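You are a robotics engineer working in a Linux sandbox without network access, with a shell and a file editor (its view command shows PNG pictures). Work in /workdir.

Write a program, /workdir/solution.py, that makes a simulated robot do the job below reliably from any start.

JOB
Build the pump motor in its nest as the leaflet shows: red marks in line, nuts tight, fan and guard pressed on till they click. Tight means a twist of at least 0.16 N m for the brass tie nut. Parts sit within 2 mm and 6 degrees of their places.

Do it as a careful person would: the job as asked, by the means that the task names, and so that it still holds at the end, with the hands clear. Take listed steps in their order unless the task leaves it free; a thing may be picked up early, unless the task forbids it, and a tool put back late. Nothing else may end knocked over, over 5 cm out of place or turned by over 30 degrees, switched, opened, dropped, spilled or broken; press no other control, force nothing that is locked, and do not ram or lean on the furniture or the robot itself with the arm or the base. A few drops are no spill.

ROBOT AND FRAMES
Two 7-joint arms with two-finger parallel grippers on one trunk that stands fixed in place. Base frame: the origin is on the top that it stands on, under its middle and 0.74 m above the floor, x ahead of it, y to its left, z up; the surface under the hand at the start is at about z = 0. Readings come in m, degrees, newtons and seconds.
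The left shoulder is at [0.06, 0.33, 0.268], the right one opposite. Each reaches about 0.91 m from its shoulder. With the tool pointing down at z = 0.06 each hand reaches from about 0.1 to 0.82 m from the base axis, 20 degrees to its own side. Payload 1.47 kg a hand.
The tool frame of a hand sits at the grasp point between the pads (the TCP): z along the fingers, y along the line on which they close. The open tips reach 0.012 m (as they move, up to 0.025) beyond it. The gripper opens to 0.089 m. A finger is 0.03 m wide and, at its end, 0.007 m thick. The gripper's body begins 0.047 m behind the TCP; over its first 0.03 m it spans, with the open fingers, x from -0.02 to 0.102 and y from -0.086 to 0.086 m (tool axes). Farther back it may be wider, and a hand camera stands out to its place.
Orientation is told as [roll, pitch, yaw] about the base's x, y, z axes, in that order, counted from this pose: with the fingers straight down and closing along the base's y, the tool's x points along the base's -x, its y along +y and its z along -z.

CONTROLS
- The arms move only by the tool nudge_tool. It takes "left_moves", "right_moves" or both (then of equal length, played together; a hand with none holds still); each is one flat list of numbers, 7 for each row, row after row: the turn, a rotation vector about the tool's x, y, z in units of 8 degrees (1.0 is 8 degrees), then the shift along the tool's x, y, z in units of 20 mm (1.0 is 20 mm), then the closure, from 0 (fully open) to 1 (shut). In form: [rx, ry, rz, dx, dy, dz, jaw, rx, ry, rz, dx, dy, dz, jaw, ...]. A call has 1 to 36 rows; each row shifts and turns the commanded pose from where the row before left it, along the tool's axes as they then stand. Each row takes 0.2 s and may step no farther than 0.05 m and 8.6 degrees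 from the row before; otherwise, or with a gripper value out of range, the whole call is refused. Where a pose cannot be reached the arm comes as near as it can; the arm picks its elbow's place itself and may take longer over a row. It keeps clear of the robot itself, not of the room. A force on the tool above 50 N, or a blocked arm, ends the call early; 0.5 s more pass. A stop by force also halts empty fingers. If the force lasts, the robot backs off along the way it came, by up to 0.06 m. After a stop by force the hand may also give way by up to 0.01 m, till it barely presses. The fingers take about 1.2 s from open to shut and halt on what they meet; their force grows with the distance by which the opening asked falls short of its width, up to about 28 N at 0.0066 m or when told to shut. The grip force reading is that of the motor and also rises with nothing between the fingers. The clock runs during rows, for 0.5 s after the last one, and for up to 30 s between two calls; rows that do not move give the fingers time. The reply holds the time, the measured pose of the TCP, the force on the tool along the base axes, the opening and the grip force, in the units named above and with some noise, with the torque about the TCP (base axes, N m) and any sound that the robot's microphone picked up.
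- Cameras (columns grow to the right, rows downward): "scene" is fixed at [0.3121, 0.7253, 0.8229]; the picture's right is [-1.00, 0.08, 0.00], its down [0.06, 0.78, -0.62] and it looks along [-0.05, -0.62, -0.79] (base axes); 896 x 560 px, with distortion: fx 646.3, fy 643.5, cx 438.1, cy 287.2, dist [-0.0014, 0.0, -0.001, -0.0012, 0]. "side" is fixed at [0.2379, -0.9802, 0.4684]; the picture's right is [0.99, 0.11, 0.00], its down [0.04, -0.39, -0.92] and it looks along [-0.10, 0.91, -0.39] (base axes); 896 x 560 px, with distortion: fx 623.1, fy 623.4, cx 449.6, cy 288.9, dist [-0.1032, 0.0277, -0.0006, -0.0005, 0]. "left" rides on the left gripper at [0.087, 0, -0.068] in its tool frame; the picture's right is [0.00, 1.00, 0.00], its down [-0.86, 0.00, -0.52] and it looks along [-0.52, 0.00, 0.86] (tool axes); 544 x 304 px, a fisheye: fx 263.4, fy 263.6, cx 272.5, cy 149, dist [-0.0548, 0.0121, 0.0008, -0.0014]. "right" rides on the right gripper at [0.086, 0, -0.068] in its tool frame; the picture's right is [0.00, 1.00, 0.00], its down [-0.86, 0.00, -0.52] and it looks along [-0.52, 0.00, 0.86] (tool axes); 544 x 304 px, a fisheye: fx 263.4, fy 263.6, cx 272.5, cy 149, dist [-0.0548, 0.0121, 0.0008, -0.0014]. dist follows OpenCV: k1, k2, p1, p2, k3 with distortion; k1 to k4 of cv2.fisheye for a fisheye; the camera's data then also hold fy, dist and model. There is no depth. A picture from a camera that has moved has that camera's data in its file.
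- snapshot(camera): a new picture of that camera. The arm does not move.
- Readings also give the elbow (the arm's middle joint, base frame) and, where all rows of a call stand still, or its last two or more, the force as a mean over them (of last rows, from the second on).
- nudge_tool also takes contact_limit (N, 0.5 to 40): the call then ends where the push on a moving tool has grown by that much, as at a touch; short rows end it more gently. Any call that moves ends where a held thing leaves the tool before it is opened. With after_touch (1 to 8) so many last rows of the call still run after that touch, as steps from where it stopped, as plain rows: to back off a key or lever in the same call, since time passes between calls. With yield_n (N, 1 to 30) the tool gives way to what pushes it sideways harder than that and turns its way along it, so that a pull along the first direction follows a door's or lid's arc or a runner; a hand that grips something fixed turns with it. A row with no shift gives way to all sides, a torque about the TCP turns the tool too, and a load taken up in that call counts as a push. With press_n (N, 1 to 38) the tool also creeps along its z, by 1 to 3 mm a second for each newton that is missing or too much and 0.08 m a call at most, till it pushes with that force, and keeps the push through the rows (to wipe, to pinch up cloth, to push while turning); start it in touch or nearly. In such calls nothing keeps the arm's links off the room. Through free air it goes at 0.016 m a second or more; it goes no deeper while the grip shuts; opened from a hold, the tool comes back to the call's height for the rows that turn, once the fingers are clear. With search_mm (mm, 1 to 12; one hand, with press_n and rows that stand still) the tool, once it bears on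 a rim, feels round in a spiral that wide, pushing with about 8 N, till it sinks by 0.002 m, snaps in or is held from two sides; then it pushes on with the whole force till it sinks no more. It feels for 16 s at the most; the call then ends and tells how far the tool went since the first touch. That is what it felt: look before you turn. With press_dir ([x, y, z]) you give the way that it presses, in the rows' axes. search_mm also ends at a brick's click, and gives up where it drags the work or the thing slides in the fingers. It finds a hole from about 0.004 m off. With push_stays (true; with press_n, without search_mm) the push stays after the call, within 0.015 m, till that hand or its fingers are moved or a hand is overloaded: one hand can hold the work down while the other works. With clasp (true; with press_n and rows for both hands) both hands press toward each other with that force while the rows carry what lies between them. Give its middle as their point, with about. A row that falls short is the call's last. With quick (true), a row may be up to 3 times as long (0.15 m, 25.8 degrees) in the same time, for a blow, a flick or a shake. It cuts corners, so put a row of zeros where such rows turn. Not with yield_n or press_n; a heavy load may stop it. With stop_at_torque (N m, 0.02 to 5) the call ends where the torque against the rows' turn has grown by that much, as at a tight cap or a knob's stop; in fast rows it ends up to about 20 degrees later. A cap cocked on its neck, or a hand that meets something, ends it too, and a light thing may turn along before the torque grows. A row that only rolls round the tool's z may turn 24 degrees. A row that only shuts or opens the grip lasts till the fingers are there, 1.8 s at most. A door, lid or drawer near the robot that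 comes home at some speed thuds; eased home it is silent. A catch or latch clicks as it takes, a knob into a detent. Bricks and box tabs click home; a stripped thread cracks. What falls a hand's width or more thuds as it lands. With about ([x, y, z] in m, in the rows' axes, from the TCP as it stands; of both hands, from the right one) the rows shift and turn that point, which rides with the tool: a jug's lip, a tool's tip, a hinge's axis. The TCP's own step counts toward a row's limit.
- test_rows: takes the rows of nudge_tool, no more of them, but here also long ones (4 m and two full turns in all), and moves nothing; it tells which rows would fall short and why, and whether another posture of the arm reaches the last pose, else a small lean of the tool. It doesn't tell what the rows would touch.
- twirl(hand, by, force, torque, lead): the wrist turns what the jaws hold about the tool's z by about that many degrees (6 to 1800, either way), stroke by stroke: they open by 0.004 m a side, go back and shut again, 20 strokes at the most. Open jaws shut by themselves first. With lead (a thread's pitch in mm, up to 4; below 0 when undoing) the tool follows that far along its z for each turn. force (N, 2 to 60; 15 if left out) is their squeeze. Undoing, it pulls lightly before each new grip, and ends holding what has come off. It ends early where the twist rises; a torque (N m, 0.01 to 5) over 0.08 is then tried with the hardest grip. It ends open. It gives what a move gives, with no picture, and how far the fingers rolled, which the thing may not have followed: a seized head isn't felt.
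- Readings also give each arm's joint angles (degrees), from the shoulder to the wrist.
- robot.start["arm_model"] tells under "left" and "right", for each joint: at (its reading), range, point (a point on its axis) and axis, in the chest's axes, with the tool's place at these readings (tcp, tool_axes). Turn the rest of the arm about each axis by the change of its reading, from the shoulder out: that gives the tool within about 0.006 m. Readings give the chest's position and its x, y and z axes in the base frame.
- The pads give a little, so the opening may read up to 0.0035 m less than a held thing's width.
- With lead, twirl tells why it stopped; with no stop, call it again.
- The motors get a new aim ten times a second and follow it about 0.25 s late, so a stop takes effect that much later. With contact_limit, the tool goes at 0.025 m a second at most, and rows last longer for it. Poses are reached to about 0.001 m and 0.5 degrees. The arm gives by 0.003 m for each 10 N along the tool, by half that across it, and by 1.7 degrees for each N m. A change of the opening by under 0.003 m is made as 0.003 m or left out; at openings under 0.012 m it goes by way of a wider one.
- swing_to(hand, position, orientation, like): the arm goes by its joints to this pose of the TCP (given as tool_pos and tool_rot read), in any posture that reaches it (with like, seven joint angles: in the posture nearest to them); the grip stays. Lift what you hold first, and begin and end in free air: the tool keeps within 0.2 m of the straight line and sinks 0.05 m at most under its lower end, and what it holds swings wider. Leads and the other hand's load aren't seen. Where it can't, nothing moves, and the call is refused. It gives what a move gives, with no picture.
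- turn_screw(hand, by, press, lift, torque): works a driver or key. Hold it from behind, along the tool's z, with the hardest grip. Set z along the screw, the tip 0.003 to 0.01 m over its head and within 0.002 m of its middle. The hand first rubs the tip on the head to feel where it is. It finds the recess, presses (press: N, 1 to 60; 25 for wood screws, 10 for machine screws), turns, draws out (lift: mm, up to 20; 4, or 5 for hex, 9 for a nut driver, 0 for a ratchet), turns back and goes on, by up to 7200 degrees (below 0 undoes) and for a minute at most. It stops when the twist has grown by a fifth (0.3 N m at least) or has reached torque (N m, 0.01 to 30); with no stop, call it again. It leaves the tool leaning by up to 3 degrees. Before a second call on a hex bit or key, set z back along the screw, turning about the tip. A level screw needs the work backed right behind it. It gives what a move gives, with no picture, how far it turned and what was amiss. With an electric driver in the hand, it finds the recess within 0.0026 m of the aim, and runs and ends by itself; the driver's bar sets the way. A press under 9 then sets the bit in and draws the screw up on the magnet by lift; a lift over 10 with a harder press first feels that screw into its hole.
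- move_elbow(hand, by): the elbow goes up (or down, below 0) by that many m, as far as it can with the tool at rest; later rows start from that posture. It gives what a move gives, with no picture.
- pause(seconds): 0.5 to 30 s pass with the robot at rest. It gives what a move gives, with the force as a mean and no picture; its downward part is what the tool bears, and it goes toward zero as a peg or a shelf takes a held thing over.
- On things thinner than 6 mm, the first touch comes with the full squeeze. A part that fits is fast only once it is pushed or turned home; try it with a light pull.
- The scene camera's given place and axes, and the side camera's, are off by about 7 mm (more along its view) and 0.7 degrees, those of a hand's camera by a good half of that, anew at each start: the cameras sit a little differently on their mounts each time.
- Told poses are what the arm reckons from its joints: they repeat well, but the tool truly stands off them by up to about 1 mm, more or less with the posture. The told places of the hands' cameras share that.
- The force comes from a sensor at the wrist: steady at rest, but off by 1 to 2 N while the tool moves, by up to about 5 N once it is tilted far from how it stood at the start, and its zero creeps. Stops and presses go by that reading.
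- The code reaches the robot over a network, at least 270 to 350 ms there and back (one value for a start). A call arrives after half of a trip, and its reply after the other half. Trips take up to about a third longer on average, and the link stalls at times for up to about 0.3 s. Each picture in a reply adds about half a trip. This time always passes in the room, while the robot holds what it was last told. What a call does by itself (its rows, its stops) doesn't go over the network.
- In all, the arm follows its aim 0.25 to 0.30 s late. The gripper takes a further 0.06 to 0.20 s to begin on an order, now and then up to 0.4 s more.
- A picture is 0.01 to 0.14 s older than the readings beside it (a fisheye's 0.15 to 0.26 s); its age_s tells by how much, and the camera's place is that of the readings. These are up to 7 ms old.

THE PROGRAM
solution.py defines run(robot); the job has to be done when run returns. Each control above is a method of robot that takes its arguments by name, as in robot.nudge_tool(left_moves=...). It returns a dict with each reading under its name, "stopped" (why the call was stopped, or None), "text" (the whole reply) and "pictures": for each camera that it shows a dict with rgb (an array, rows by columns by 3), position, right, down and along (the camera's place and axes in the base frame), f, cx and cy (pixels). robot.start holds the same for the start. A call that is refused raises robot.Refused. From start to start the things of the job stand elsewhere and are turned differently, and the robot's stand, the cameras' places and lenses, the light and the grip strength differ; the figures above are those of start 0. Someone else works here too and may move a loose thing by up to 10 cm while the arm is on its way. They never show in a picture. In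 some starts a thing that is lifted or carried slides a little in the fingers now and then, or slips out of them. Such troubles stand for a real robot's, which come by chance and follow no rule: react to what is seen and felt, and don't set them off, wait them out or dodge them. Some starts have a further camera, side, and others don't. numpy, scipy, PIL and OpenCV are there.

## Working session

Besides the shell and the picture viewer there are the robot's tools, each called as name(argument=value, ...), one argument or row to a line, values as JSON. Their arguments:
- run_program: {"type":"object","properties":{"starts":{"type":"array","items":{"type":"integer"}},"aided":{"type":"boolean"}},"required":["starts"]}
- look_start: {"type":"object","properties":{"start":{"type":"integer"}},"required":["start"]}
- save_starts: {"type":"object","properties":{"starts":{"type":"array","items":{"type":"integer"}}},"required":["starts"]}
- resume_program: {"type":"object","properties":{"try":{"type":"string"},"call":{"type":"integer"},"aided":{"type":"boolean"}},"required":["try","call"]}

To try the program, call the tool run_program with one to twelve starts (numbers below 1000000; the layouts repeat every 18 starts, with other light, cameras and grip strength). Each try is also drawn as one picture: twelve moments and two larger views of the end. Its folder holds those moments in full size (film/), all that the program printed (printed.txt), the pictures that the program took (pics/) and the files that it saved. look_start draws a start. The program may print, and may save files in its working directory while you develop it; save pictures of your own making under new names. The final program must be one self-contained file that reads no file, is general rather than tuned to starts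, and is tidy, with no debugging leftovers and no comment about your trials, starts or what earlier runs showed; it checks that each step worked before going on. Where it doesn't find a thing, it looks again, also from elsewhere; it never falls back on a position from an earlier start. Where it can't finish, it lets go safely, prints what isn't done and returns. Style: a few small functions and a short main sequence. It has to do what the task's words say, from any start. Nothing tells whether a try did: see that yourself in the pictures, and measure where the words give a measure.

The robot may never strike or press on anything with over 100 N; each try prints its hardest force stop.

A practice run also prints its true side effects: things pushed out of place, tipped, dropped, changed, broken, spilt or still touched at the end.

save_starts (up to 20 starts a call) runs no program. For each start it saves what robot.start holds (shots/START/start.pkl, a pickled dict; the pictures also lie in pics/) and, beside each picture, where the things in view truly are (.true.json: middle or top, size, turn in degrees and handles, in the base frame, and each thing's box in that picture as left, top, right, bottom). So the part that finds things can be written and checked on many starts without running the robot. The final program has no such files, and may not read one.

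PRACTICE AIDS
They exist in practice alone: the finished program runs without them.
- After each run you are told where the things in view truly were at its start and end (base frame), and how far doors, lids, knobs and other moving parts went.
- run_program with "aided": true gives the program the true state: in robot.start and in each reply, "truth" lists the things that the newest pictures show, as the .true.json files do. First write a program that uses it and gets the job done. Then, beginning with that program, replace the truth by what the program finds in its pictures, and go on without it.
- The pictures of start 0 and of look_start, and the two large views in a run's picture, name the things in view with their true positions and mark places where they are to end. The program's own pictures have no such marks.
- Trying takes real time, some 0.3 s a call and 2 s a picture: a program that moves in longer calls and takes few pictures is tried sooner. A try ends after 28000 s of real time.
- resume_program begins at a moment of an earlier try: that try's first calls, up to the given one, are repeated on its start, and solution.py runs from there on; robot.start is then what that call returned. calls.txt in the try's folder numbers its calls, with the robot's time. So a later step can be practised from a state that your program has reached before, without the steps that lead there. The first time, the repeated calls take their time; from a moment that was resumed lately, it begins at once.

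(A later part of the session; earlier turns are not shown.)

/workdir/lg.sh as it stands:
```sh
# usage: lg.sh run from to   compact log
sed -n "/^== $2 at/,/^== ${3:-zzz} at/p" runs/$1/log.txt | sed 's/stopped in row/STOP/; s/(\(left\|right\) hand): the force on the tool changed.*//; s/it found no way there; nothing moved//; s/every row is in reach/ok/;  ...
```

```bash
cd /workdir && W=210 sh lg.sh 027_start157 s10 end | grep -v "snap\|test ok" | awk '!/swing/ || /STOP|REFUSED/' | head -120 | cut -c1-210
```

```text
== s10 at call 608 cpu 68
609 test left hand would fall short: row 6, 7, 8, 9, 10 (row 6: the arm would meet the other arm; short by 0.084 m and 6.0 degrees; another posture of the arm reaches the last pose)
610 test left hand would fall short: row 6, 7, 8, 9 (row 6: the arm would meet the other arm; short by 0.084 m and 6.0 degrees; another posture of the arm reaches the last pose)
- swing_to REFUSED  {'position': [-0.216, -0.125, 0.124], 'like': [128.198, 53.14, 0.0, 56.612, -14.507, 107.621, -21.518]}
- swing_to REFUSED  {'position': [-0.169, -0.097, 0.143], 'like': [138.833, 44.322, -25.0, 72.643, 4.216, 104.382, 159.005]}
- swing_to REFUSED  {'position': [-0.217, -0.1, 0.143], 'like': [129.602, 46.588, 0.0, 64.814, -13.503, 106.339, 160.231]}
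OVER red left rank 1 lean -35 heading -165 crowd 0.0
620 1395.3 nudge l  p[-149.0 -38.4 148.9] r[0.2 -34.9 14.9] F[-0.04 -0.38 -0.43] g48.0
CONFIRM 1.18 red [-96.6 -22.6 -0.0] y0 t0 ERR -1.6,-0.6,-0.0
622 1398.8 nudge l contact=10 p[-148.2 -37.7 108.0] r[-0.4 -35.0 15.3] F[-0.1 -0.3 -0.3] g48.0
623 1399.9 nudge l  p[-148.3 -37.7 108.3] r[-0.4 -35.0 15.3] F[-0.17 -0.39 -0.26] g48.0
CONFIRM 1.18 red [-96.6 -22.6 0.0] y-0 t0 ERR -1.6,-0.6,0.0
625 1405.1 nudge l contact=5 p[-105.3 -24.9 39.2] r[0.3 -35.0 14.9] F[-0.1 -0.3 -0.1] g48.0
626 1406.8 nudge l contact=5 p[-101.3 -23.9 31.8] r[-0.4 -35.0 15.3] F[0.1 -0.3 -0.3] g48.0
627 1408.7 nudge l  p[-101.4 -23.8 31.9] r[-0.4 -35.0 15.2] F[-0.09 -0.32 -0.28] g30.7
628 1411.1 nudge l  p[-150.7 -36.9 107.7] r[-0.3 -35.0 15.2] F[0.0 -0.2 -0.7] g30.7
629 1412.5 nudge l  p[-150.7 -38.3 149.0] r[-0.4 -34.9 15.2] F[0.3 -0.1 -0.4] g0.0  heard: thud | STOP 3 (left hand): the held thing left the tool; the commanded pose is now the measured one
630 1414.7 nudge l  p[-150.6 -38.2 148.5] r[-0.4 -35.0 15.2] F[-0.03 -0.32 -0.58] g0.0
631 1416.4 nudge l  p[-150.6 -38.2 148.5] r[-0.4 -35.0 15.2] F[-0.04 -0.34 -0.58] g36.8
PRINT Trying again: the red-sealed bearing slipped out of the fingers.
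635 1423.8 nudge l  p[-174.9 13.6 113.7] r[-0.1 20.1 120.0] F[-0.05 -0.52 -0.31] g36.8
INSPECT red [-0.146 -0.037] 1.39 red [-106.9 -36.4 -0.0] y0 t0 ERR 0.1,-0.4,-0.0
LOCATED red [-106.9 -36.4 -0.0] y0 t0 ERR 0.1,-0.4,-0.0
637 1426.5 nudge l  p[-174.9 13.6 113.6] r[-0.1 20.1 120.0] F[-0.11 -0.53 -0.32] g48.0
- swing_to REFUSED  {'position': [-0.212, -0.118, 0.182], 'like': [128.51, 48.977, 0.0, 54.586, -14.899, 113.686, -22.887]}
OVER red left rank 1 lean -40 heading -165 crowd 0.0
643 1434.5 nudge l  p[-144.0 -47.0 124.3] r[0.1 -40.2 14.9] F[-0.06 -0.25 -0.36] g48.0
CONFIRM 1.27 red [-109.1 -36.5 0.0] y-0 t0 ERR -2.1,-0.5,0.0
645 1438.4 nudge l contact=10 p[-143.9 -45.9 72.6] r[0.0 -39.8 15.0] F[-0.1 -0.4 -0.4] g48.0 q[141 30 -13 106 -16 78 -28]
646 1439.6 nudge l  p[-144.0 -45.8 72.7] r[0.0 -39.8 15.0] F[-0.1 -0.38 -0.37] g48.0 q[141 30 -13 106 -16 78 -28]
CONFIRM 1.19 red [-108.8 -36.7 -0.2] y0 t0 ERR -1.8,-0.7,-0.2
648 1443.1 nudge l contact=5 p[-120.0 -40.4 39.0] r[0.1 -39.8 15.0] F[-0.2 -0.4 -0.3] g48.0 q[144 32 -18 111 -15 71 -29]
649 1445.1 nudge l contact=5 p[-115.3 -38.7 30.3] r[0.1 -40.2 15.0] F[-0.4 -0.4 -0.5] g48.0 q[145 33 -19 112 -14 70 -30]
650 1447.0 nudge l  p[-117.3 -39.1 32.1] r[0.1 -40.1 14.9] F[-1.05 0.49 2.85] g29.1 q[145 33 -19 112 -14 70 -30]
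651 1448.7 nudge l  p[-145.4 -46.0 71.2] r[0.1 -40.1 14.9] F[-0.3 -0.4 -0.1] g0.0 q[146 32 -18 106 -14 78 -30] STOP 4 (left hand): the held thing left the tool; the commanded pose is now the measured one
652 1450.9 nudge l  p[-145.3 -46.0 70.9] r[0.1 -40.2 14.9] F[-0.09 -0.33 -0.39] g0.0 q[146 32 -18 105 -14 78 -30]
653 1452.7 nudge l  p[-145.3 -46.0 70.9] r[0.1 -40.2 14.9] F[-0.09 -0.35 -0.36] g36.8 q[146 32 -18 105 -14 78 -30]
PRINT Trying again: the red-sealed bearing slipped out of the fingers.
654 1454.5 nudge l  p[-145.6 -47.2 124.9] r[0.1 -40.1 14.9] F[0.0 -0.4 -0.6] g36.8 q[146 26 -17 104 -16 85 -31]
658 1462.2 nudge l  p[-166.5 7.4 113.5] r[0.0 20.1 119.9] F[-0.04 -0.43 -0.16] g36.8
INSPECT red [-0.137 -0.044] 1.31 red [-123.6 -39.8 -0.2] y-0 t0 ERR 0.4,0.2,-0.2
LOCATED red [-123.6 -39.8 -0.2] y-0 t0 ERR 0.4,0.2,-0.2
660 1464.5 nudge l  p[-166.5 7.5 113.4] r[0.0 20.1 119.9] F[-0.04 -0.43 -0.14] g48.0
OVER red left rank 1 lean -30 heading -165 crowd 0.0
665 1472.6 nudge l  p[-149.5 -46.5 124.9] r[-0.1 -30.0 15.1] F[-0.16 -0.26 -0.17] g48.0
CONFIRM 1.32 red [-124.8 -39.6 -0.1] y-0 t0 ERR -0.8,0.4,-0.1
667 1476.3 nudge l contact=10 p[-148.8 -46.8 79.0] r[-0.1 -30.0 15.1] F[0.0 -0.3 -0.2] g48.0
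668 1477.5 nudge l  p[-148.9 -46.7 79.3] r[-0.1 -30.0 15.1] F[-0.11 -0.29 -0.2] g48.0
CONFIRM 1.22 red [-124.9 -40.1 0.1] y0 t0 ERR -0.9,-0.1,0.1
670 1481.0 nudge l contact=5 p[-131.4 -41.5 39.6] r[0.5 -29.9 14.8] F[0.0 -0.4 -0.2] g48.0
671 1482.9 nudge l contact=5 p[-126.1 -41.1 31.7] r[-0.1 -30.0 15.1] F[0.0 -0.1 -0.2] g48.0
672 1484.6 nudge l  p[-126.3 -41.5 31.9] r[-0.1 -29.9 15.1] F[-0.46 0.49 1.71] g0.0  STOP 2 (left hand): the held thing left the tool; the commanded pose is now the measured one
673 1490.5 nudge l  p[-126.1 -41.3 31.7] r[-0.1 -30.0 15.1] F[-0.05 -0.2 -0.34] g49.6
PRINT Trying again: the fingers didn't close on the red-sealed bearing.
674 1492.3 nudge l  p[-151.1 -47.0 78.7] r[-0.1 -30.0 15.1] F[0.3 -0.2 -0.6] g49.6
675 1494.1 nudge l  p[-151.3 -47.1 125.1] r[-0.1 -29.9 15.1] F[0.0 -0.2 -1.0] g48.3
680 1504.1 nudge l  p[-175.8 -10.8 113.5] r[-0.2 20.1 149.8] F[-0.11 -0.27 -0.04] g46.4
INSPECT red [-0.125 -0.04 ] 0.00
687 1519.6 nudge l  p[-26.4 -97.5 208.8] r[0.1 25.1 -30.1] F[-0.09 -0.23 -0.24] g46.4
690 1524.3 nudge l  p[106.7 -66.4 113.6] r[0.0 19.9 29.7] F[-0.28 -0.36 -0.15] g46.4
INSPECT red [ 0.056 -0.095] 1.39 red [27.3 -127.9 14.0] y-137 t78 ERR 2132.3,1049.1,759.0 truetilt 90 c[-2.105, -1.177, -0.724]
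LOCATED red [27.3 -127.9 14.0] y-137 t78 ERR 2132.3,1049.1,759.0 truetilt 90 c[-2.105, -1.177, -0.724]
692 1528.5 nudge r  p[342.5 -227.3 379.2] r[-0.1 -0.3 -160.0] F[-1.44 -0.15 -0.03] g47.7
OVER red right rank 1 lean -22 heading 43 crowd 0.48
699 1542.1 nudge r  p[36.8 -119.1 124.8] r[-0.1 -21.9 -136.7] F[-1.19 0.02 -0.05] g47.7
CONFIRM 0.92 red [24.4 -129.9 15.7] y-136 t103 ERR 2129.4,1047.1,760.7 truetilt 90 c[-2.105, -1.177, -0.724]
701 1545.6 nudge r contact=10 p[36.8 -119.0 83.9] r[0.2 -21.6 -136.8] F[-1.4 0.0 0.0] g47.7
702 1546.7 nudge r  p[36.9 -118.9 84.2] r[0.2 -21.5 -136.8] F[-1.36 0.01 -0.07] g47.7
CONFIRM 0.59 red [28.6 -125.7 15.8] y-136 t104 ERR 2133.6,1051.3,760.8 truetilt 90 c[-2.105, -1.177, -0.724]
PRINT Trying again: the red-sealed bearing is not where it was.
704 1549.0 nudge r  p[36.8 -118.6 124.8] r[0.1 -21.4 -136.8] F[-1.2 -0.1 -0.1] g47.7
708 1557.2 nudge r  p[85.3 -126.8 113.6] r[0.1 20.1 0.2] F[-1.17 -0.02 0.06] g47.7
713 1570.0 nudge r  p[-75.6 -187.3 113.3] r[0.1 19.8 150.1] F[-1.17 0.14 0.23] g47.7 q[111 -32 28 162 10 67 157]
716 1576.1 nudge r  p[50.4 -127.6 150.3] r[0.0 -6.8 -90.1] F[-1.28 0.01 0.16] g47.7
INSPECT red [ 0.027 -0.127] 0.88 red [21.4 -133.0 15.8] y48 t90 ERR 2126.4,1044.0,760.8 truetilt 90 c[-2.105, -1.177, -0.724]
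721 1585.0 nudge r  p[-114.0 -98.0 208.6] r[-0.1 24.9 -149.9] F[-1.3 -0.01 0.42] g47.7
727 1599.5 nudge r  p[115.6 -91.4 113.2] r[0.1 19.9 0.1] F[-1.4 0.23 0.07] g47.7
731 1608.2 nudge r  p[144.3 -155.0 122.1] r[-0.1 12.2 30.1] F[-1.43 -0.06 0.15] g47.7  hardest press of base, trunk or arm so far: 98 N | stops so far: 1
734 1614.2 nudge r  p[83.6 -92.2 149.6] r[0.0 -6.8 -90.0] F[-1.3 -0.11 0.03] g47.7  hardest press of base, trunk or arm so far: 98 N | stops so far: 1
INSPECT red [ 0.057 -0.092] 0.93 red [55.5 -97.5 15.8] y60 t90 ERR 2160.5,1079.5,760.8 truetilt 90 c[-2.105, -1.177, -0.724]
737 1620.7 nudge r  p[63.1 -182.8 248.8] r[0.2 25.1 120.0] F[-1.51 0.23 0.21] g47.7  hardest press of base, trunk or arm so far: 98 N | stops so far: 1
742 1631.3 nudge r  p[83.1 35.1 208.5] r[0.0 25.1 -89.9] F[-1.34 0.0 0.26] g47.7  hardest press of base, trunk or arm so far: 98 N | stops so far: 1
745 1636.7 nudge r  p[197.3 -92.7 208.2] r[0.2 25.1 -149.8] F[-1.3 0.02 0.28] g47.7  hardest press of base, trunk or arm so far: 98 N | stops so far: 1
752 1650.6 nudge r  p[-223.1 -281.1 208.5] r[0.0 25.0 -90.3] F[-1.36 -0.14 0.37] g47.7 q[160 -39 26 154 -10 62 95] hardest press of base, trunk or arm so far: 98 N | stops so far: 1
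765 1688.3 nudge r  p[-180.1 -373.3 113.8] r[0.1 19.9 -89.8] F[-1.18 -0.05 0.2] g47.7  hardest press of base, trunk or arm so far: 98 N | stops so far: 1
768 1694.7 nudge r  p[-143.2 -383.3 149.6] r[-0.1 -6.7 0.2] F[-1.33 0.09 -0.05] g47.7  hardest press of base, trunk or arm so far: 98 N | stops so far: 1
778 1718.4 nudge r  p[-83.9 -256.1 113.2] r[0.2 20.1 120.0] F[-1.45 0.17 0.11] g47.7  hardest press of base, trunk or arm so far: 98 N | stops so far: 1
INSPECT red [-0.18  -0.315] 0.32 red [-138.7 -357.0 15.8] y-132 t90 ERR 1966.3,820.0,760.8 truetilt 90 c[-2.105, -1.177, -0.724]
785 1741.0 nudge r  p[-64.7 -434.1 208.5] r[0.1 24.7 -89.8] F[-1.34 -0.25 0.35] g47.7  hardest press of base, trunk or arm so far: 98 N | stops so far: 1
796 1767.8 nudge r  p[-125.9 -390.6 113.1] r[0.1 19.9 149.8] F[-1.61 0.24 0.08] g47.7 q[161 -36 26 165 27 69 -164] hardest press of base, trunk or arm so far: 98 N | stops so far: 1
799 1772.3 nudge r  p[-133.4 -320.5 122.2] r[-0.2 12.5 120.0] F[-1.62 0.04 0.15] g47.7  hardest press of base, trunk or arm so far: 98 N | stops so far: 1
INSPECT red [-0.075 -0.421] 0.73 red [-29.5 -310.5 15.8] y-24 t90 ERR 2075.5,866.5,760.8 truetilt 90 c[-2.105, -1.177, -0.724]
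803 1778.7 nudge r  p[-63.3 -232.8 166.4] r[0.1 27.6 90.1] F[-1.63 0.26 0.13] g47.7  hardest press of base, trunk or arm so far: 98 N | stops so far: 1
813 1804.6 nudge r  p[-44.9 -497.2 121.8] r[-0.1 12.4 -179.9] F[-1.49 0.15 0.18] g47.7  hardest press of base, trunk or arm so far: 98 N | stops so far: 1
818 1815.6 nudge r  p[-57.9 -501.3 113.3] r[0.0 20.1 -60.0] F[-1.58 0.07 0.26] g47.7  hardest press of base, trunk or arm so far: 98 N | stops so far: 1
INSPECT red [-0.028 -0.313] 0.20 red [-4.8 -401.4 15.8] y48 t90 ERR 2100.2,775.6,760.8 truetilt 90 c[-2.105, -1.177, -0.724]
LOCATED red [55.5 -97.5 15.8] y60 t90 ERR 2160.5,1079.5,760.8 truetilt 90 c[-2.105, -1.177, -0.724]
OVER red left rank 1 lean -5 heading -113 crowd 0.57
834 1856.7 nudge l  p[53.1 -102.7 128.0] r[-0.1 -5.1 67.4] F[0.09 -0.43 -0.03] g46.4  hardest press of base, trunk or arm so far: 98 N | stops so far: 1
CONFIRM 0.65 red [60.1 -93.5 15.8] y60 t90 ERR 2165.1,1083.5,760.8 truetilt 90 c[-2.105, -1.177, -0.724]
836 1860.2 nudge l contact=10 p[52.9 -102.5 86.2] r[0.0 -5.2 67.4] F[0.3 -0.3 0.0] g46.4  hardest press of base, trunk or arm so far: 98 N | stops so far: 1
837 1861.4 nudge l  p[52.9 -102.5 86.2] r[-0.1 -5.1 67.4] F[0.11 -0.38 0.01] g46.4  hardest press of base, trunk or arm so far: 98 N | stops so far: 1
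CONFIRM 0.56 red [57.5 -85.4 15.8] y59 t90 ERR 2162.5,1091.6,760.8 truetilt 90 c[-2.105, -1.177, -0.724]
839 1864.9 nudge l contact=5 p[52.8 -98.6 44.2] r[0.3 -4.9 68.4] F[0.2 -0.3 -0.2] g46.4  hardest press of base, trunk or arm so far: 98 N | stops so far: 1
840 1866.9 nudge l contact=5 p[52.6 -98.5 33.6] r[-0.4 -4.9 68.4] F[0.1 -0.3 -0.2] g46.4  hardest press of base, trunk or arm so far: 98 N | stops so far: 1
841 1869.1 nudge l  p[57.9 -100.6 33.8] r[-0.9 -4.7 68.9] F[6.24 -3.47 -0.35] g16.0  hardest press of base, trunk or arm so far: 98 N | stops so far: 1
842 1871.4 nudge l  p[57.9 -100.6 33.7] r[-0.9 -4.7 68.8] F[0.08 -0.27 -0.12] g47.7  hardest press of base, trunk or arm so far: 98 N | stops so far: 1
PRINT Trying again: the fingers didn't close on the red-sealed bearing.
843 1874.0 nudge l  p[47.2 -97.9 86.5] r[-0.2 -4.7 68.3] F[0.1 -0.5 -0.2] g47.7  hardest press of base, trunk or arm so far: 98 N | stops so far: 1
844 1875.6 nudge l  p[52.9 -97.8 128.3] r[-0.2 -4.6 68.3] F[0.0 -0.4 -0.2] g47.7  hardest press of base, trunk or arm so far: 98 N | stops so far: 1
849 1890.1 nudge l  p[107.1 -60.6 113.6] r[-0.1 20.0 30.1] F[-0.02 -0.38 -0.1] g47.7  hardest press of base, trunk or arm so far: 98 N | stops so far: 1
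INSPECT red [ 0.056 -0.089] 1.21 red [10.4 -149.9 17.7] y-162 t67 ERR 2115.4,1027.1,762.7 truetilt 90 c[-2.105, -1.177, -0.724]
LOCATED red [10.4 -149.9 17.7] y-162 t67 ERR 2115.4,1027.1,762.7 truetilt 90 c[-2.105, -1.177, -0.724]
OVER red left rank 1 lean 13 heading -156 crowd 0.52
854 1896.0 nudge l  p[1.9 -154.8 130.7] r[2.6 13.4 23.9] F[0.05 -0.27 -0.17] g47.7  hardest press of base, trunk or arm so far: 98 N | stops so far: 1
CONFIRM 0.16 red [17.3 -150.5 17.6] y-162 t66 ERR 2122.3,1026.5,762.6 truetilt 90 c[-2.105, -1.177, -0.724]
PRINT Trying again: the red-sealed bearing is not where it was.
- swing_to REFUSED  {'position': [0.087, 0.105, 0.233], 'like': [83.14, -52.427, 0.0, 156.606, 0.005, 75.819, 116.128]}
857 1900.5 nudge l  p[58.0 -122.1 113.3] r[0.2 20.1 30.1] F[-0.08 -0.25 -0.11] g47.7  hardest press of base, trunk or arm so far: 98 N | stops so far: 1
860 1906.2 nudge l  p[130.4 -80.3 139.5] r[0.0 -0.3 90.0] F[-0.02 -0.33 -0.19] g47.7  hardest press of base, trunk or arm so far: 98 N | stops so far: 1
```

```bash
cd /workdir; ls; wc -l src/*; cat src/p8_*
```

```text
__pycache__
build.sh
dev.py
devfit.py
devlib.py
ds.py
e.py
ed.py
ev.sh
ex1.py
ex2.py
fake.py
lay.py
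lg.sh
mkcal.py
nests.pkl
off.py
pics
probe.py
prog.py
resume.json
runs
sh1.py
shots
show.py
smoke.py
solution.py
src
src_old
src_old2
src_old3
src_old4
src_old5
src_old6
st1.py
start0
t1.py
t2.py
t3.py
t4.py
t5.py
t6.py
t7.py
t8.py
t_avg.py
t_cal.py
t_dims.py
t_hint.py
t_lay.py
t_nest.py
t_rod.py
t_set.py
t_show.py
t_show2.py
t_sz.py
t_top.py
tfall.py
tseat.py
v
wrap.py
xl.py
  102 src/p0_head.py
  163 src/p1_view.py
  125 src/p2_fit.py
  223 src/p3_parts.py
  123 src/p3z_rec.py
  222 src/p4_arm.py
  282 src/p5_cell.py
  195 src/p6_see.py
  207 src/p7_plan.py
  333 src/p8_do.py
 1975 total

# ---------------------------------------------------------------- handling parts

NUT_TORQUE, LEAST_TORQUE = 0.24, 0.165
PITCH = 1 * MM
NUT_RUN = 1800          # degrees that stop a nut short of its ear; drawn down on one side alone, the crankcase would cock
FOLDED_ELBOW = 177      # degrees beyond which the robot can't twirl
PLATE_WIDTH = 0.043     # of the eccentric


def enter(cell, way):
    """Brings a hand to the first pose of a way, if it can follow all of it."""
    arm, poses = way.arm, [*way.poses, way.goal]
    if not (cell.make_way(arm, way.joints) and arm.may_follow(way.joints, poses)
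            and cell.travel(arm, way.gate, way.joints) and arm.can_follow(poses, 0.03)):
        return False
    arm.descend(poses[:1])
    return True


def push_out(cell, thing):
    """Slides a part out of a tight corner, if there is a way; it then has to be looked for."""
    ways = list(itertools.islice(pushings(cell, thing), 20))
    cell.lose(thing)
    for way in ways:
        way.arm.open_to(0)
        if enter(cell, way):
            way.arm.descend([*way.poses[1:], way.goal])
            return


def reach_over(cell, wanted):
    """Brings an open hand high over a part, or else over a neighbour that may be in the way. Returns that and its taking."""
    for thing in sorted(cell.things, key=lambda thing: apart(thing.centre, wanted.centre)):
        for taking in itertools.islice(takings(cell, thing), 150 * (apart(thing.centre, wanted.centre) < 0.13)):
            if abs(taking.way.arm.asked_gap - approach_gap(thing.kind)) > MM:
                taking.way.arm.open_to(approach_gap(thing.kind))
            if enter(cell, taking.way):
                return thing, taking
    push_out(cell, wanted)
    raise Mishap(f"no hand could grip the {wanted.kind.name} where it was")


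def take(cell, wanted):
    """Grips a part, or a neighbour that is in its way, and lifts it."""
    thing, taking = reach_over(cell, wanted)
    arm, kind, planned, bend = taking.way.arm, thing.kind, taking.way.goal, taking.way.poses[-1]
    cell.spoilt.append((arm, planned))
    views = [cell.screen(arm.look(), thing)]
    thing = confirm(cell, thing, judge(views, taking.thing))
    arm.descend([bend])
    views.append(cell.screen(arm.look(), thing))
    thing = confirm(cell, thing, measure(views if judge(views[1:], thing)[0] > 0.6 else views[1:], thing))
    pose = (fit_part(views[1:], thing, 2, 0.2, 0.05)[1] if thing.plain else thing).pose @ taking.grasp
    if norm(pose[:3, 3] - planned[:3, 3]) > 8 * MM or np.abs(pose - planned).max() > 0.15 or thing.plain != taking.thing.plain:
        raise Mishap(f"the {kind.name} lies otherwise than it seemed")
    back = bend[:3, 3] - planned[:3, 3]
    arm.way = [point + pose[:3, 3] - planned[:3, 3] for point in [bend[:3, 3], *arm.way]]
    if not arm.move(shifted(pose, back * 0.01 / norm(back)), 5 * MM, contact_limit=5)["stopped"]:
        arm.move(pose, 2.5 * MM, contact_limit=5)
    if arm.off(pose) > 3 * MM:
        raise Mishap(f"the fingers didn't get round the {kind.name}")
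    arm.grip()
    if not -4 * MM < arm.gap - kind.width * MM < 3 * MM:
        cell.lose(thing)
        cell.blanks.append(thing.centre)
        arm.open_to(approach_gap(kind))
        raise Mishap(f"the fingers didn't close on the {kind.name}")
    held = inv(arm.pose) @ pose @ inv(taking.grasp)
    held[1, 3] = inv(taking.grasp)[1, 3]
    cell.things.remove(thing)
    cell.spoilt.pop()
    arm.held, arm.source = Thing(kind, held), replace(taking.way, goal=arm.pose)
    arm.withdraw()
    return taking


def set_aside(cell, arm):
    """Sets the held part down on a bare spot, or else where it came from."""
    for way, thing in itertools.islice(puttings(cell, arm), 30):
        arm.withdraw()
        if enter(cell, way):
            cell.screen(arm.look())
            if cell.crowding(thing.balls) == 0:
                break
    else:
        way, thing = arm.source, Thing(arm.held.kind, arm.source.goal @ arm.held.pose)
        arm.withdraw()
        if not enter(cell, way):
            raise Trouble(f"there is no spot for the {thing.kind.name}")
    arm.descend([way.poses[-1], shifted(way.goal, 0.014 * UP)])
    for _ in range(2):
        if arm.pose[2, 3] > way.goal[2, 3] + 2.5 * MM:
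            arm.move(shifted(way.goal, -5 * MM * UP), 0.8 * MM, contact_limit=3)
    arm.open_to(approach_gap(thing.kind))
    if thing.plain:
        cell.things.append(thing.levelled)
    else:
        cell.lost.append(thing)
    arm.withdraw()


def line_up(cell, ways):
    """Brings a hand over the motor, which it measures. Returns the arm and its pose at the goal."""
    way = next((way for way in itertools.islice(ways, 12) if enter(cell, way)), None)
    if way is None:
        raise Mishap("the hand can't get over the motor")
    arm, place, views = way.arm, inv(cell.motor) @ way.goal, [way.arm.look()]
    arm.descend(way.poses[1:])
    views.append(arm.look())
    first, second = (sight_motor(cell, view, arm.held)[1] for view in views)
    cell.motor = upright((first + second)[:3, 3] * [0.5, 0.5, 0], yaw_of(first + second))
    return arm, cell.motor @ place


def reach_in(cell, step, grasps, gap):
    """Lowers an open hand round a part that is home, with one of some grasps. Returns the arm."""
    ways = (way for arm in sorted(cell.arms, key=lambda arm: arm.parked) for grasp in grasps
            for way in itertools.islice(fittings(cell, step, arm, Thing(step.kind, inv(grasp))), 3))
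    arm, pose = line_up(cell, ways)
    arm.open_to(gap)
    arm.descend([frame([*pose[:2, 3], arm.pose[2, 3]], pose[:3, :3]), shifted(pose, 0.012 * UP)])
    if arm.move(pose, 2 * MM, rest=2, contact_limit=4)["stopped"] and arm.off(pose) > 2.5 * MM:
        raise Mishap(f"the fingers can't get round the {step.kind.name}")
    return arm


def step_back(cell, arm):
    """Takes the empty hand off the motor, and a picture of it on the way."""
    arm.withdraw(but=1)
    cell.shown = arm.look()
    arm.withdraw()


def insert(arm, step, home):
    """Lowers the held part to its seat, feeling for the way in where it catches."""
    def at(height):
        return shifted(home, (height - step.place[2]) * MM * UP)

    def short():
        return (arm.pose[2, 3] - home[2, 3]) / MM - step.drop

    hover, deepest = arm.pose[2, 3], step.place[2] + step.drop - 4
    arm.way.insert(0, np.r_[home[:2, 3], hover])
    for height, row in ((step.entry + 6, 5), (step.entry + 4, 2), (step.entry - 6, 1), (deepest, 1.2)):
        if height >= deepest and arm.move(at(height), row * MM, rest=2, contact_limit=4)["stopped"]:
            break
    if short() > 2.5:
        arm.nudge(arm.still(3), press_n=8, search_mm=3)
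        arm.way[0][:2] = arm.pose[:2, 3]
    if short() > 2.5:
        raise Mishap(f"the {step.kind.name} stuck {short():.0f} mm short of its seat")


def stroke_nut(arm, start, degrees):
    """Turns a nut in short strokes about a pose of the hand. Tells whether it became tight."""
    for count in range(round(degrees / 120)):
        arm.open_to(NUT.width * MM + 0.008)
        arm.move(start @ upright([0, 0, count * PITCH / 3], -60))
        arm.grip()
        if arm.gap < NUT.width * MM - 0.004:
            return False
        reply = arm.move(start @ upright([0, 0, (count + 1) * PITCH / 3], 60), stop_at_torque=LEAST_TORQUE + 0.01)
        if reply["stopped"]:
            return "the torque grew" in reply["text"]
    return False


def screw_on(cell, arm, degrees, **options):
    """Turns the nut between the fingers, by short strokes where the arm has no room to twirl. Tells whether it became tight."""
    start, loose = arm.pose, [arm.load] if arm.held else []
    arm.held, text = None, "no room" * bool(arm.joints[3] > FOLDED_ELBOW)
    while degrees > 30 and not text:
        reply = cell.call("twirl", hand=arm.name, by=degrees, force=15, lead=PITCH / MM, **options)
        degrees, text = degrees - max(abs(reply["fingers rolled"]), 100), reply["text"].partition("stopped")[2]
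    reached = re.search(r"at about ([\d.]+) N m", text)
    if "no room" in text:
        tight = stroke_nut(arm, start, degrees)
    else:
        tight = float(reached[1]) > LEAST_TORQUE if reached else "rose to the torque" in text
    empty = arm.gap < NUT.width * MM - 0.004
    arm.open_to(NUT.width * MM + 0.01)
    if empty:
        cell.lost += loose
        raise Mishap("the nut is not on its stud")
    return tight


def tighten(cell, step):
    """Tightens a nut that has been run down. Tells whether it is tight."""
    arm = reach_in(cell, step, [grasp_of(NUT, tool_pose([0, 0, 0], 0)[:3, :3], [])], approach_gap(NUT))
    tight = screw_on(cell, arm, 900, torque=NUT_TORQUE)
    arm.withdraw()
    return tight


def align_marks(cell, step):
    """Turns the eccentric by the corners of its plate till the red marks are in line. Tells whether they are."""
    for bound in (2.5, 2.5, 3, 4):
        angle = mark_angle(cell, cell.shown)
        if abs(angle) < bound:
            return True
        spin = float(np.clip(angle, -12, 12))
        grasps = [upright([0, 0, 0], spin) @ backed(tool_pose([0.018, 0, 0.004], heading), tip_reach(PLATE_WIDTH))
                  for heading in (0, 180)]
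        arm = reach_in(cell, step, grasps, PLATE_WIDTH + 0.0055)
        arm.open_to(PLATE_WIDTH - 0.003)
        arm.move(cell.motor @ upright([0, 0, 0], -spin) @ inv(cell.motor) @ arm.pose, rest=2)
        arm.open_to(PLATE_WIDTH + 0.0055)
        step_back(cell, arm)
    return False


def press_on(cell, arm, clicks):
    """Presses the held part on till it has clicked: in the grip, or else with the fingertips on its top."""
    kind, top = arm.held.kind, arm.load.position[2] + arm.held.kind.height
    if cell.clicks == clicks:
        arm.rise(-0.016, 0.5 * MM, contact_limit=27)
    for force in (32, 40):
        if cell.clicks == clicks:
            arm.open_to(max(arm.gap, kind.width * MM + 0.006) if arm.held else arm.asked_gap)
            arm.rise(top + 0.012 + tip_reach(0.014) - arm.pose[2, 3], 0.01)
            arm.open_to(0.014)
            arm.rise(-0.008, 0.002, contact_limit=4)
            arm.rise(-0.015 - force * 0.3 * MM, 0.8 * MM, contact_limit=force)
    if cell.clicks == clicks:
        raise Trouble(f"the {kind.name} doesn't click")


def fit(cell, step):
    """Brings a part home. Tells whether it could be taken for that."""
    taking = take(cell, whereabouts(cell, step.kind))
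    if taking.rank != DIRECT or taking.thing.kind is not step.kind:
        return False
    arm, clicks = taking.way.arm, cell.clicks
    insert(arm, step, line_up(cell, fittings(cell, step, arm, arm.held))[1])
    if step.kind is NUT:
        screw_on(cell, arm, NUT_RUN)
    elif step.kind in (FAN, GUARD):
        press_on(cell, arm, clicks)
    if arm.held:
        arm.open_to(step.kind.width * MM + 0.006)
    step_back(cell, arm)
    if not (seated(cell, cell.shown, step) or seated(cell, arm.look(), step)):
        raise Trouble(f"the {step.kind.name} doesn't sit right")
    cell.built.append(Thing(step.kind, cell.motor @ step.seat))
    return True


def lay_flat(cell, step):
    """Takes up a part that leans on something else. Tells whether it lies flat."""
    thing = whereabouts(cell, step.kind)
    return thing.aslant < 12 or not take(cell, thing)


def clear_nest(cell, step):
    """Takes up a part that the motor would keep the hands from by the time of its step. Tells whether there is none."""
    whereabouts(cell, step.kind)
    later = copy.copy(cell)
    later.built = [Thing(each.kind, cell.motor @ each.seat) for each in STEPS[:STEPS.index(step)]]
    later.things = [thing for thing in cell.things if any(thing.kind is each.kind for each in STEPS[len(later.built):])]
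    near = [thing for thing in cell.things if thing.kind is step.kind and apart(thing.centre, cell.nest[:3, 3]) < BY_THE_NEST]
    return not any(take(cell, thing) for thing in near if not any(takings(later, thing, DIRECT)))


def free_hands(cell):
    """Brings the hands up and sets down what they hold."""
    for arm in cell.arms:
        arm.withdraw()
        if arm.held:
            set_aside(cell, arm)


def persist(cell, action, step):
    """Repeats an action till it has worked."""
    cell.refused, cell.doubts = [], 0
    for _ in range(14):
        try:
            free_hands(cell)
            if action(cell, step):
                return
        except (Mishap, cell.robot.Refused) as mishap:
            print(f"Trying again: {mishap}.")
    raise Trouble(f"the {step.kind.name} can't be handled")


def take_stock(cell, survey):
    """Finds every part, the tall ones first. Moves those that lean on something or stand too near the nest."""
    survey += filter(None, (cell.look_at(spot, 0.145) for spot in carry(cell.nest, SURVEY)))
    for step in sorted(STEPS, key=lambda step: -step.kind.height):
        thing = locate(cell, step.kind, survey)
        persist(cell, lay_flat, step)
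        for view in survey:
            view.hide(thing.cylinders, 5 * MM)
        if thing not in cell.things:
            survey += filter(None, [cell.look_at(thing.centre)])
    for step in STEPS[1:]:
        persist(cell, clear_nest, step)


def assemble(cell, step):
    """Does a step of the leaflet. The nuts are tightened once both are on; what goes on the eccentric may turn it."""
    persist(cell, fit, step)
    if step is NUT_STEPS[-1]:
        for each in NUT_STEPS:
            persist(cell, tighten, each)
    if step.kind in (ECCENTRIC, RED_BEARING, ROD, COLLAR):
        persist(cell, align_marks, ECCENTRIC_STEP)


def clear_hands(cell):
    """Sets down what is still held and parks the arms."""
    for _ in range(2):
        try:
            free_hands(cell)
            for arm in cell.arms if cell.motor is not None else ():
                arm.parked = arm.parked or any(cell.travel(arm, *spot) for spot in cell.parkings(arm))
            return
        except (Mishap, Trouble, cell.robot.Refused) as trouble:
            print(f"The hands are not clear: {trouble}.")


def run(robot):
    cell = Cell(robot)
    try:
        find_nest(cell)
        take_stock(cell, calibrate_cameras(cell))
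        for step in STEPS:
            assemble(cell, step)
        print("The pump motor is built.")
    except (Trouble, Mishap, robot.Refused) as trouble:
        print(f"Stopped: {trouble}. Not fitted: {', '.join(step.kind.name for step in STEPS[len(cell.built):])}.")
    clear_hands(cell)
```

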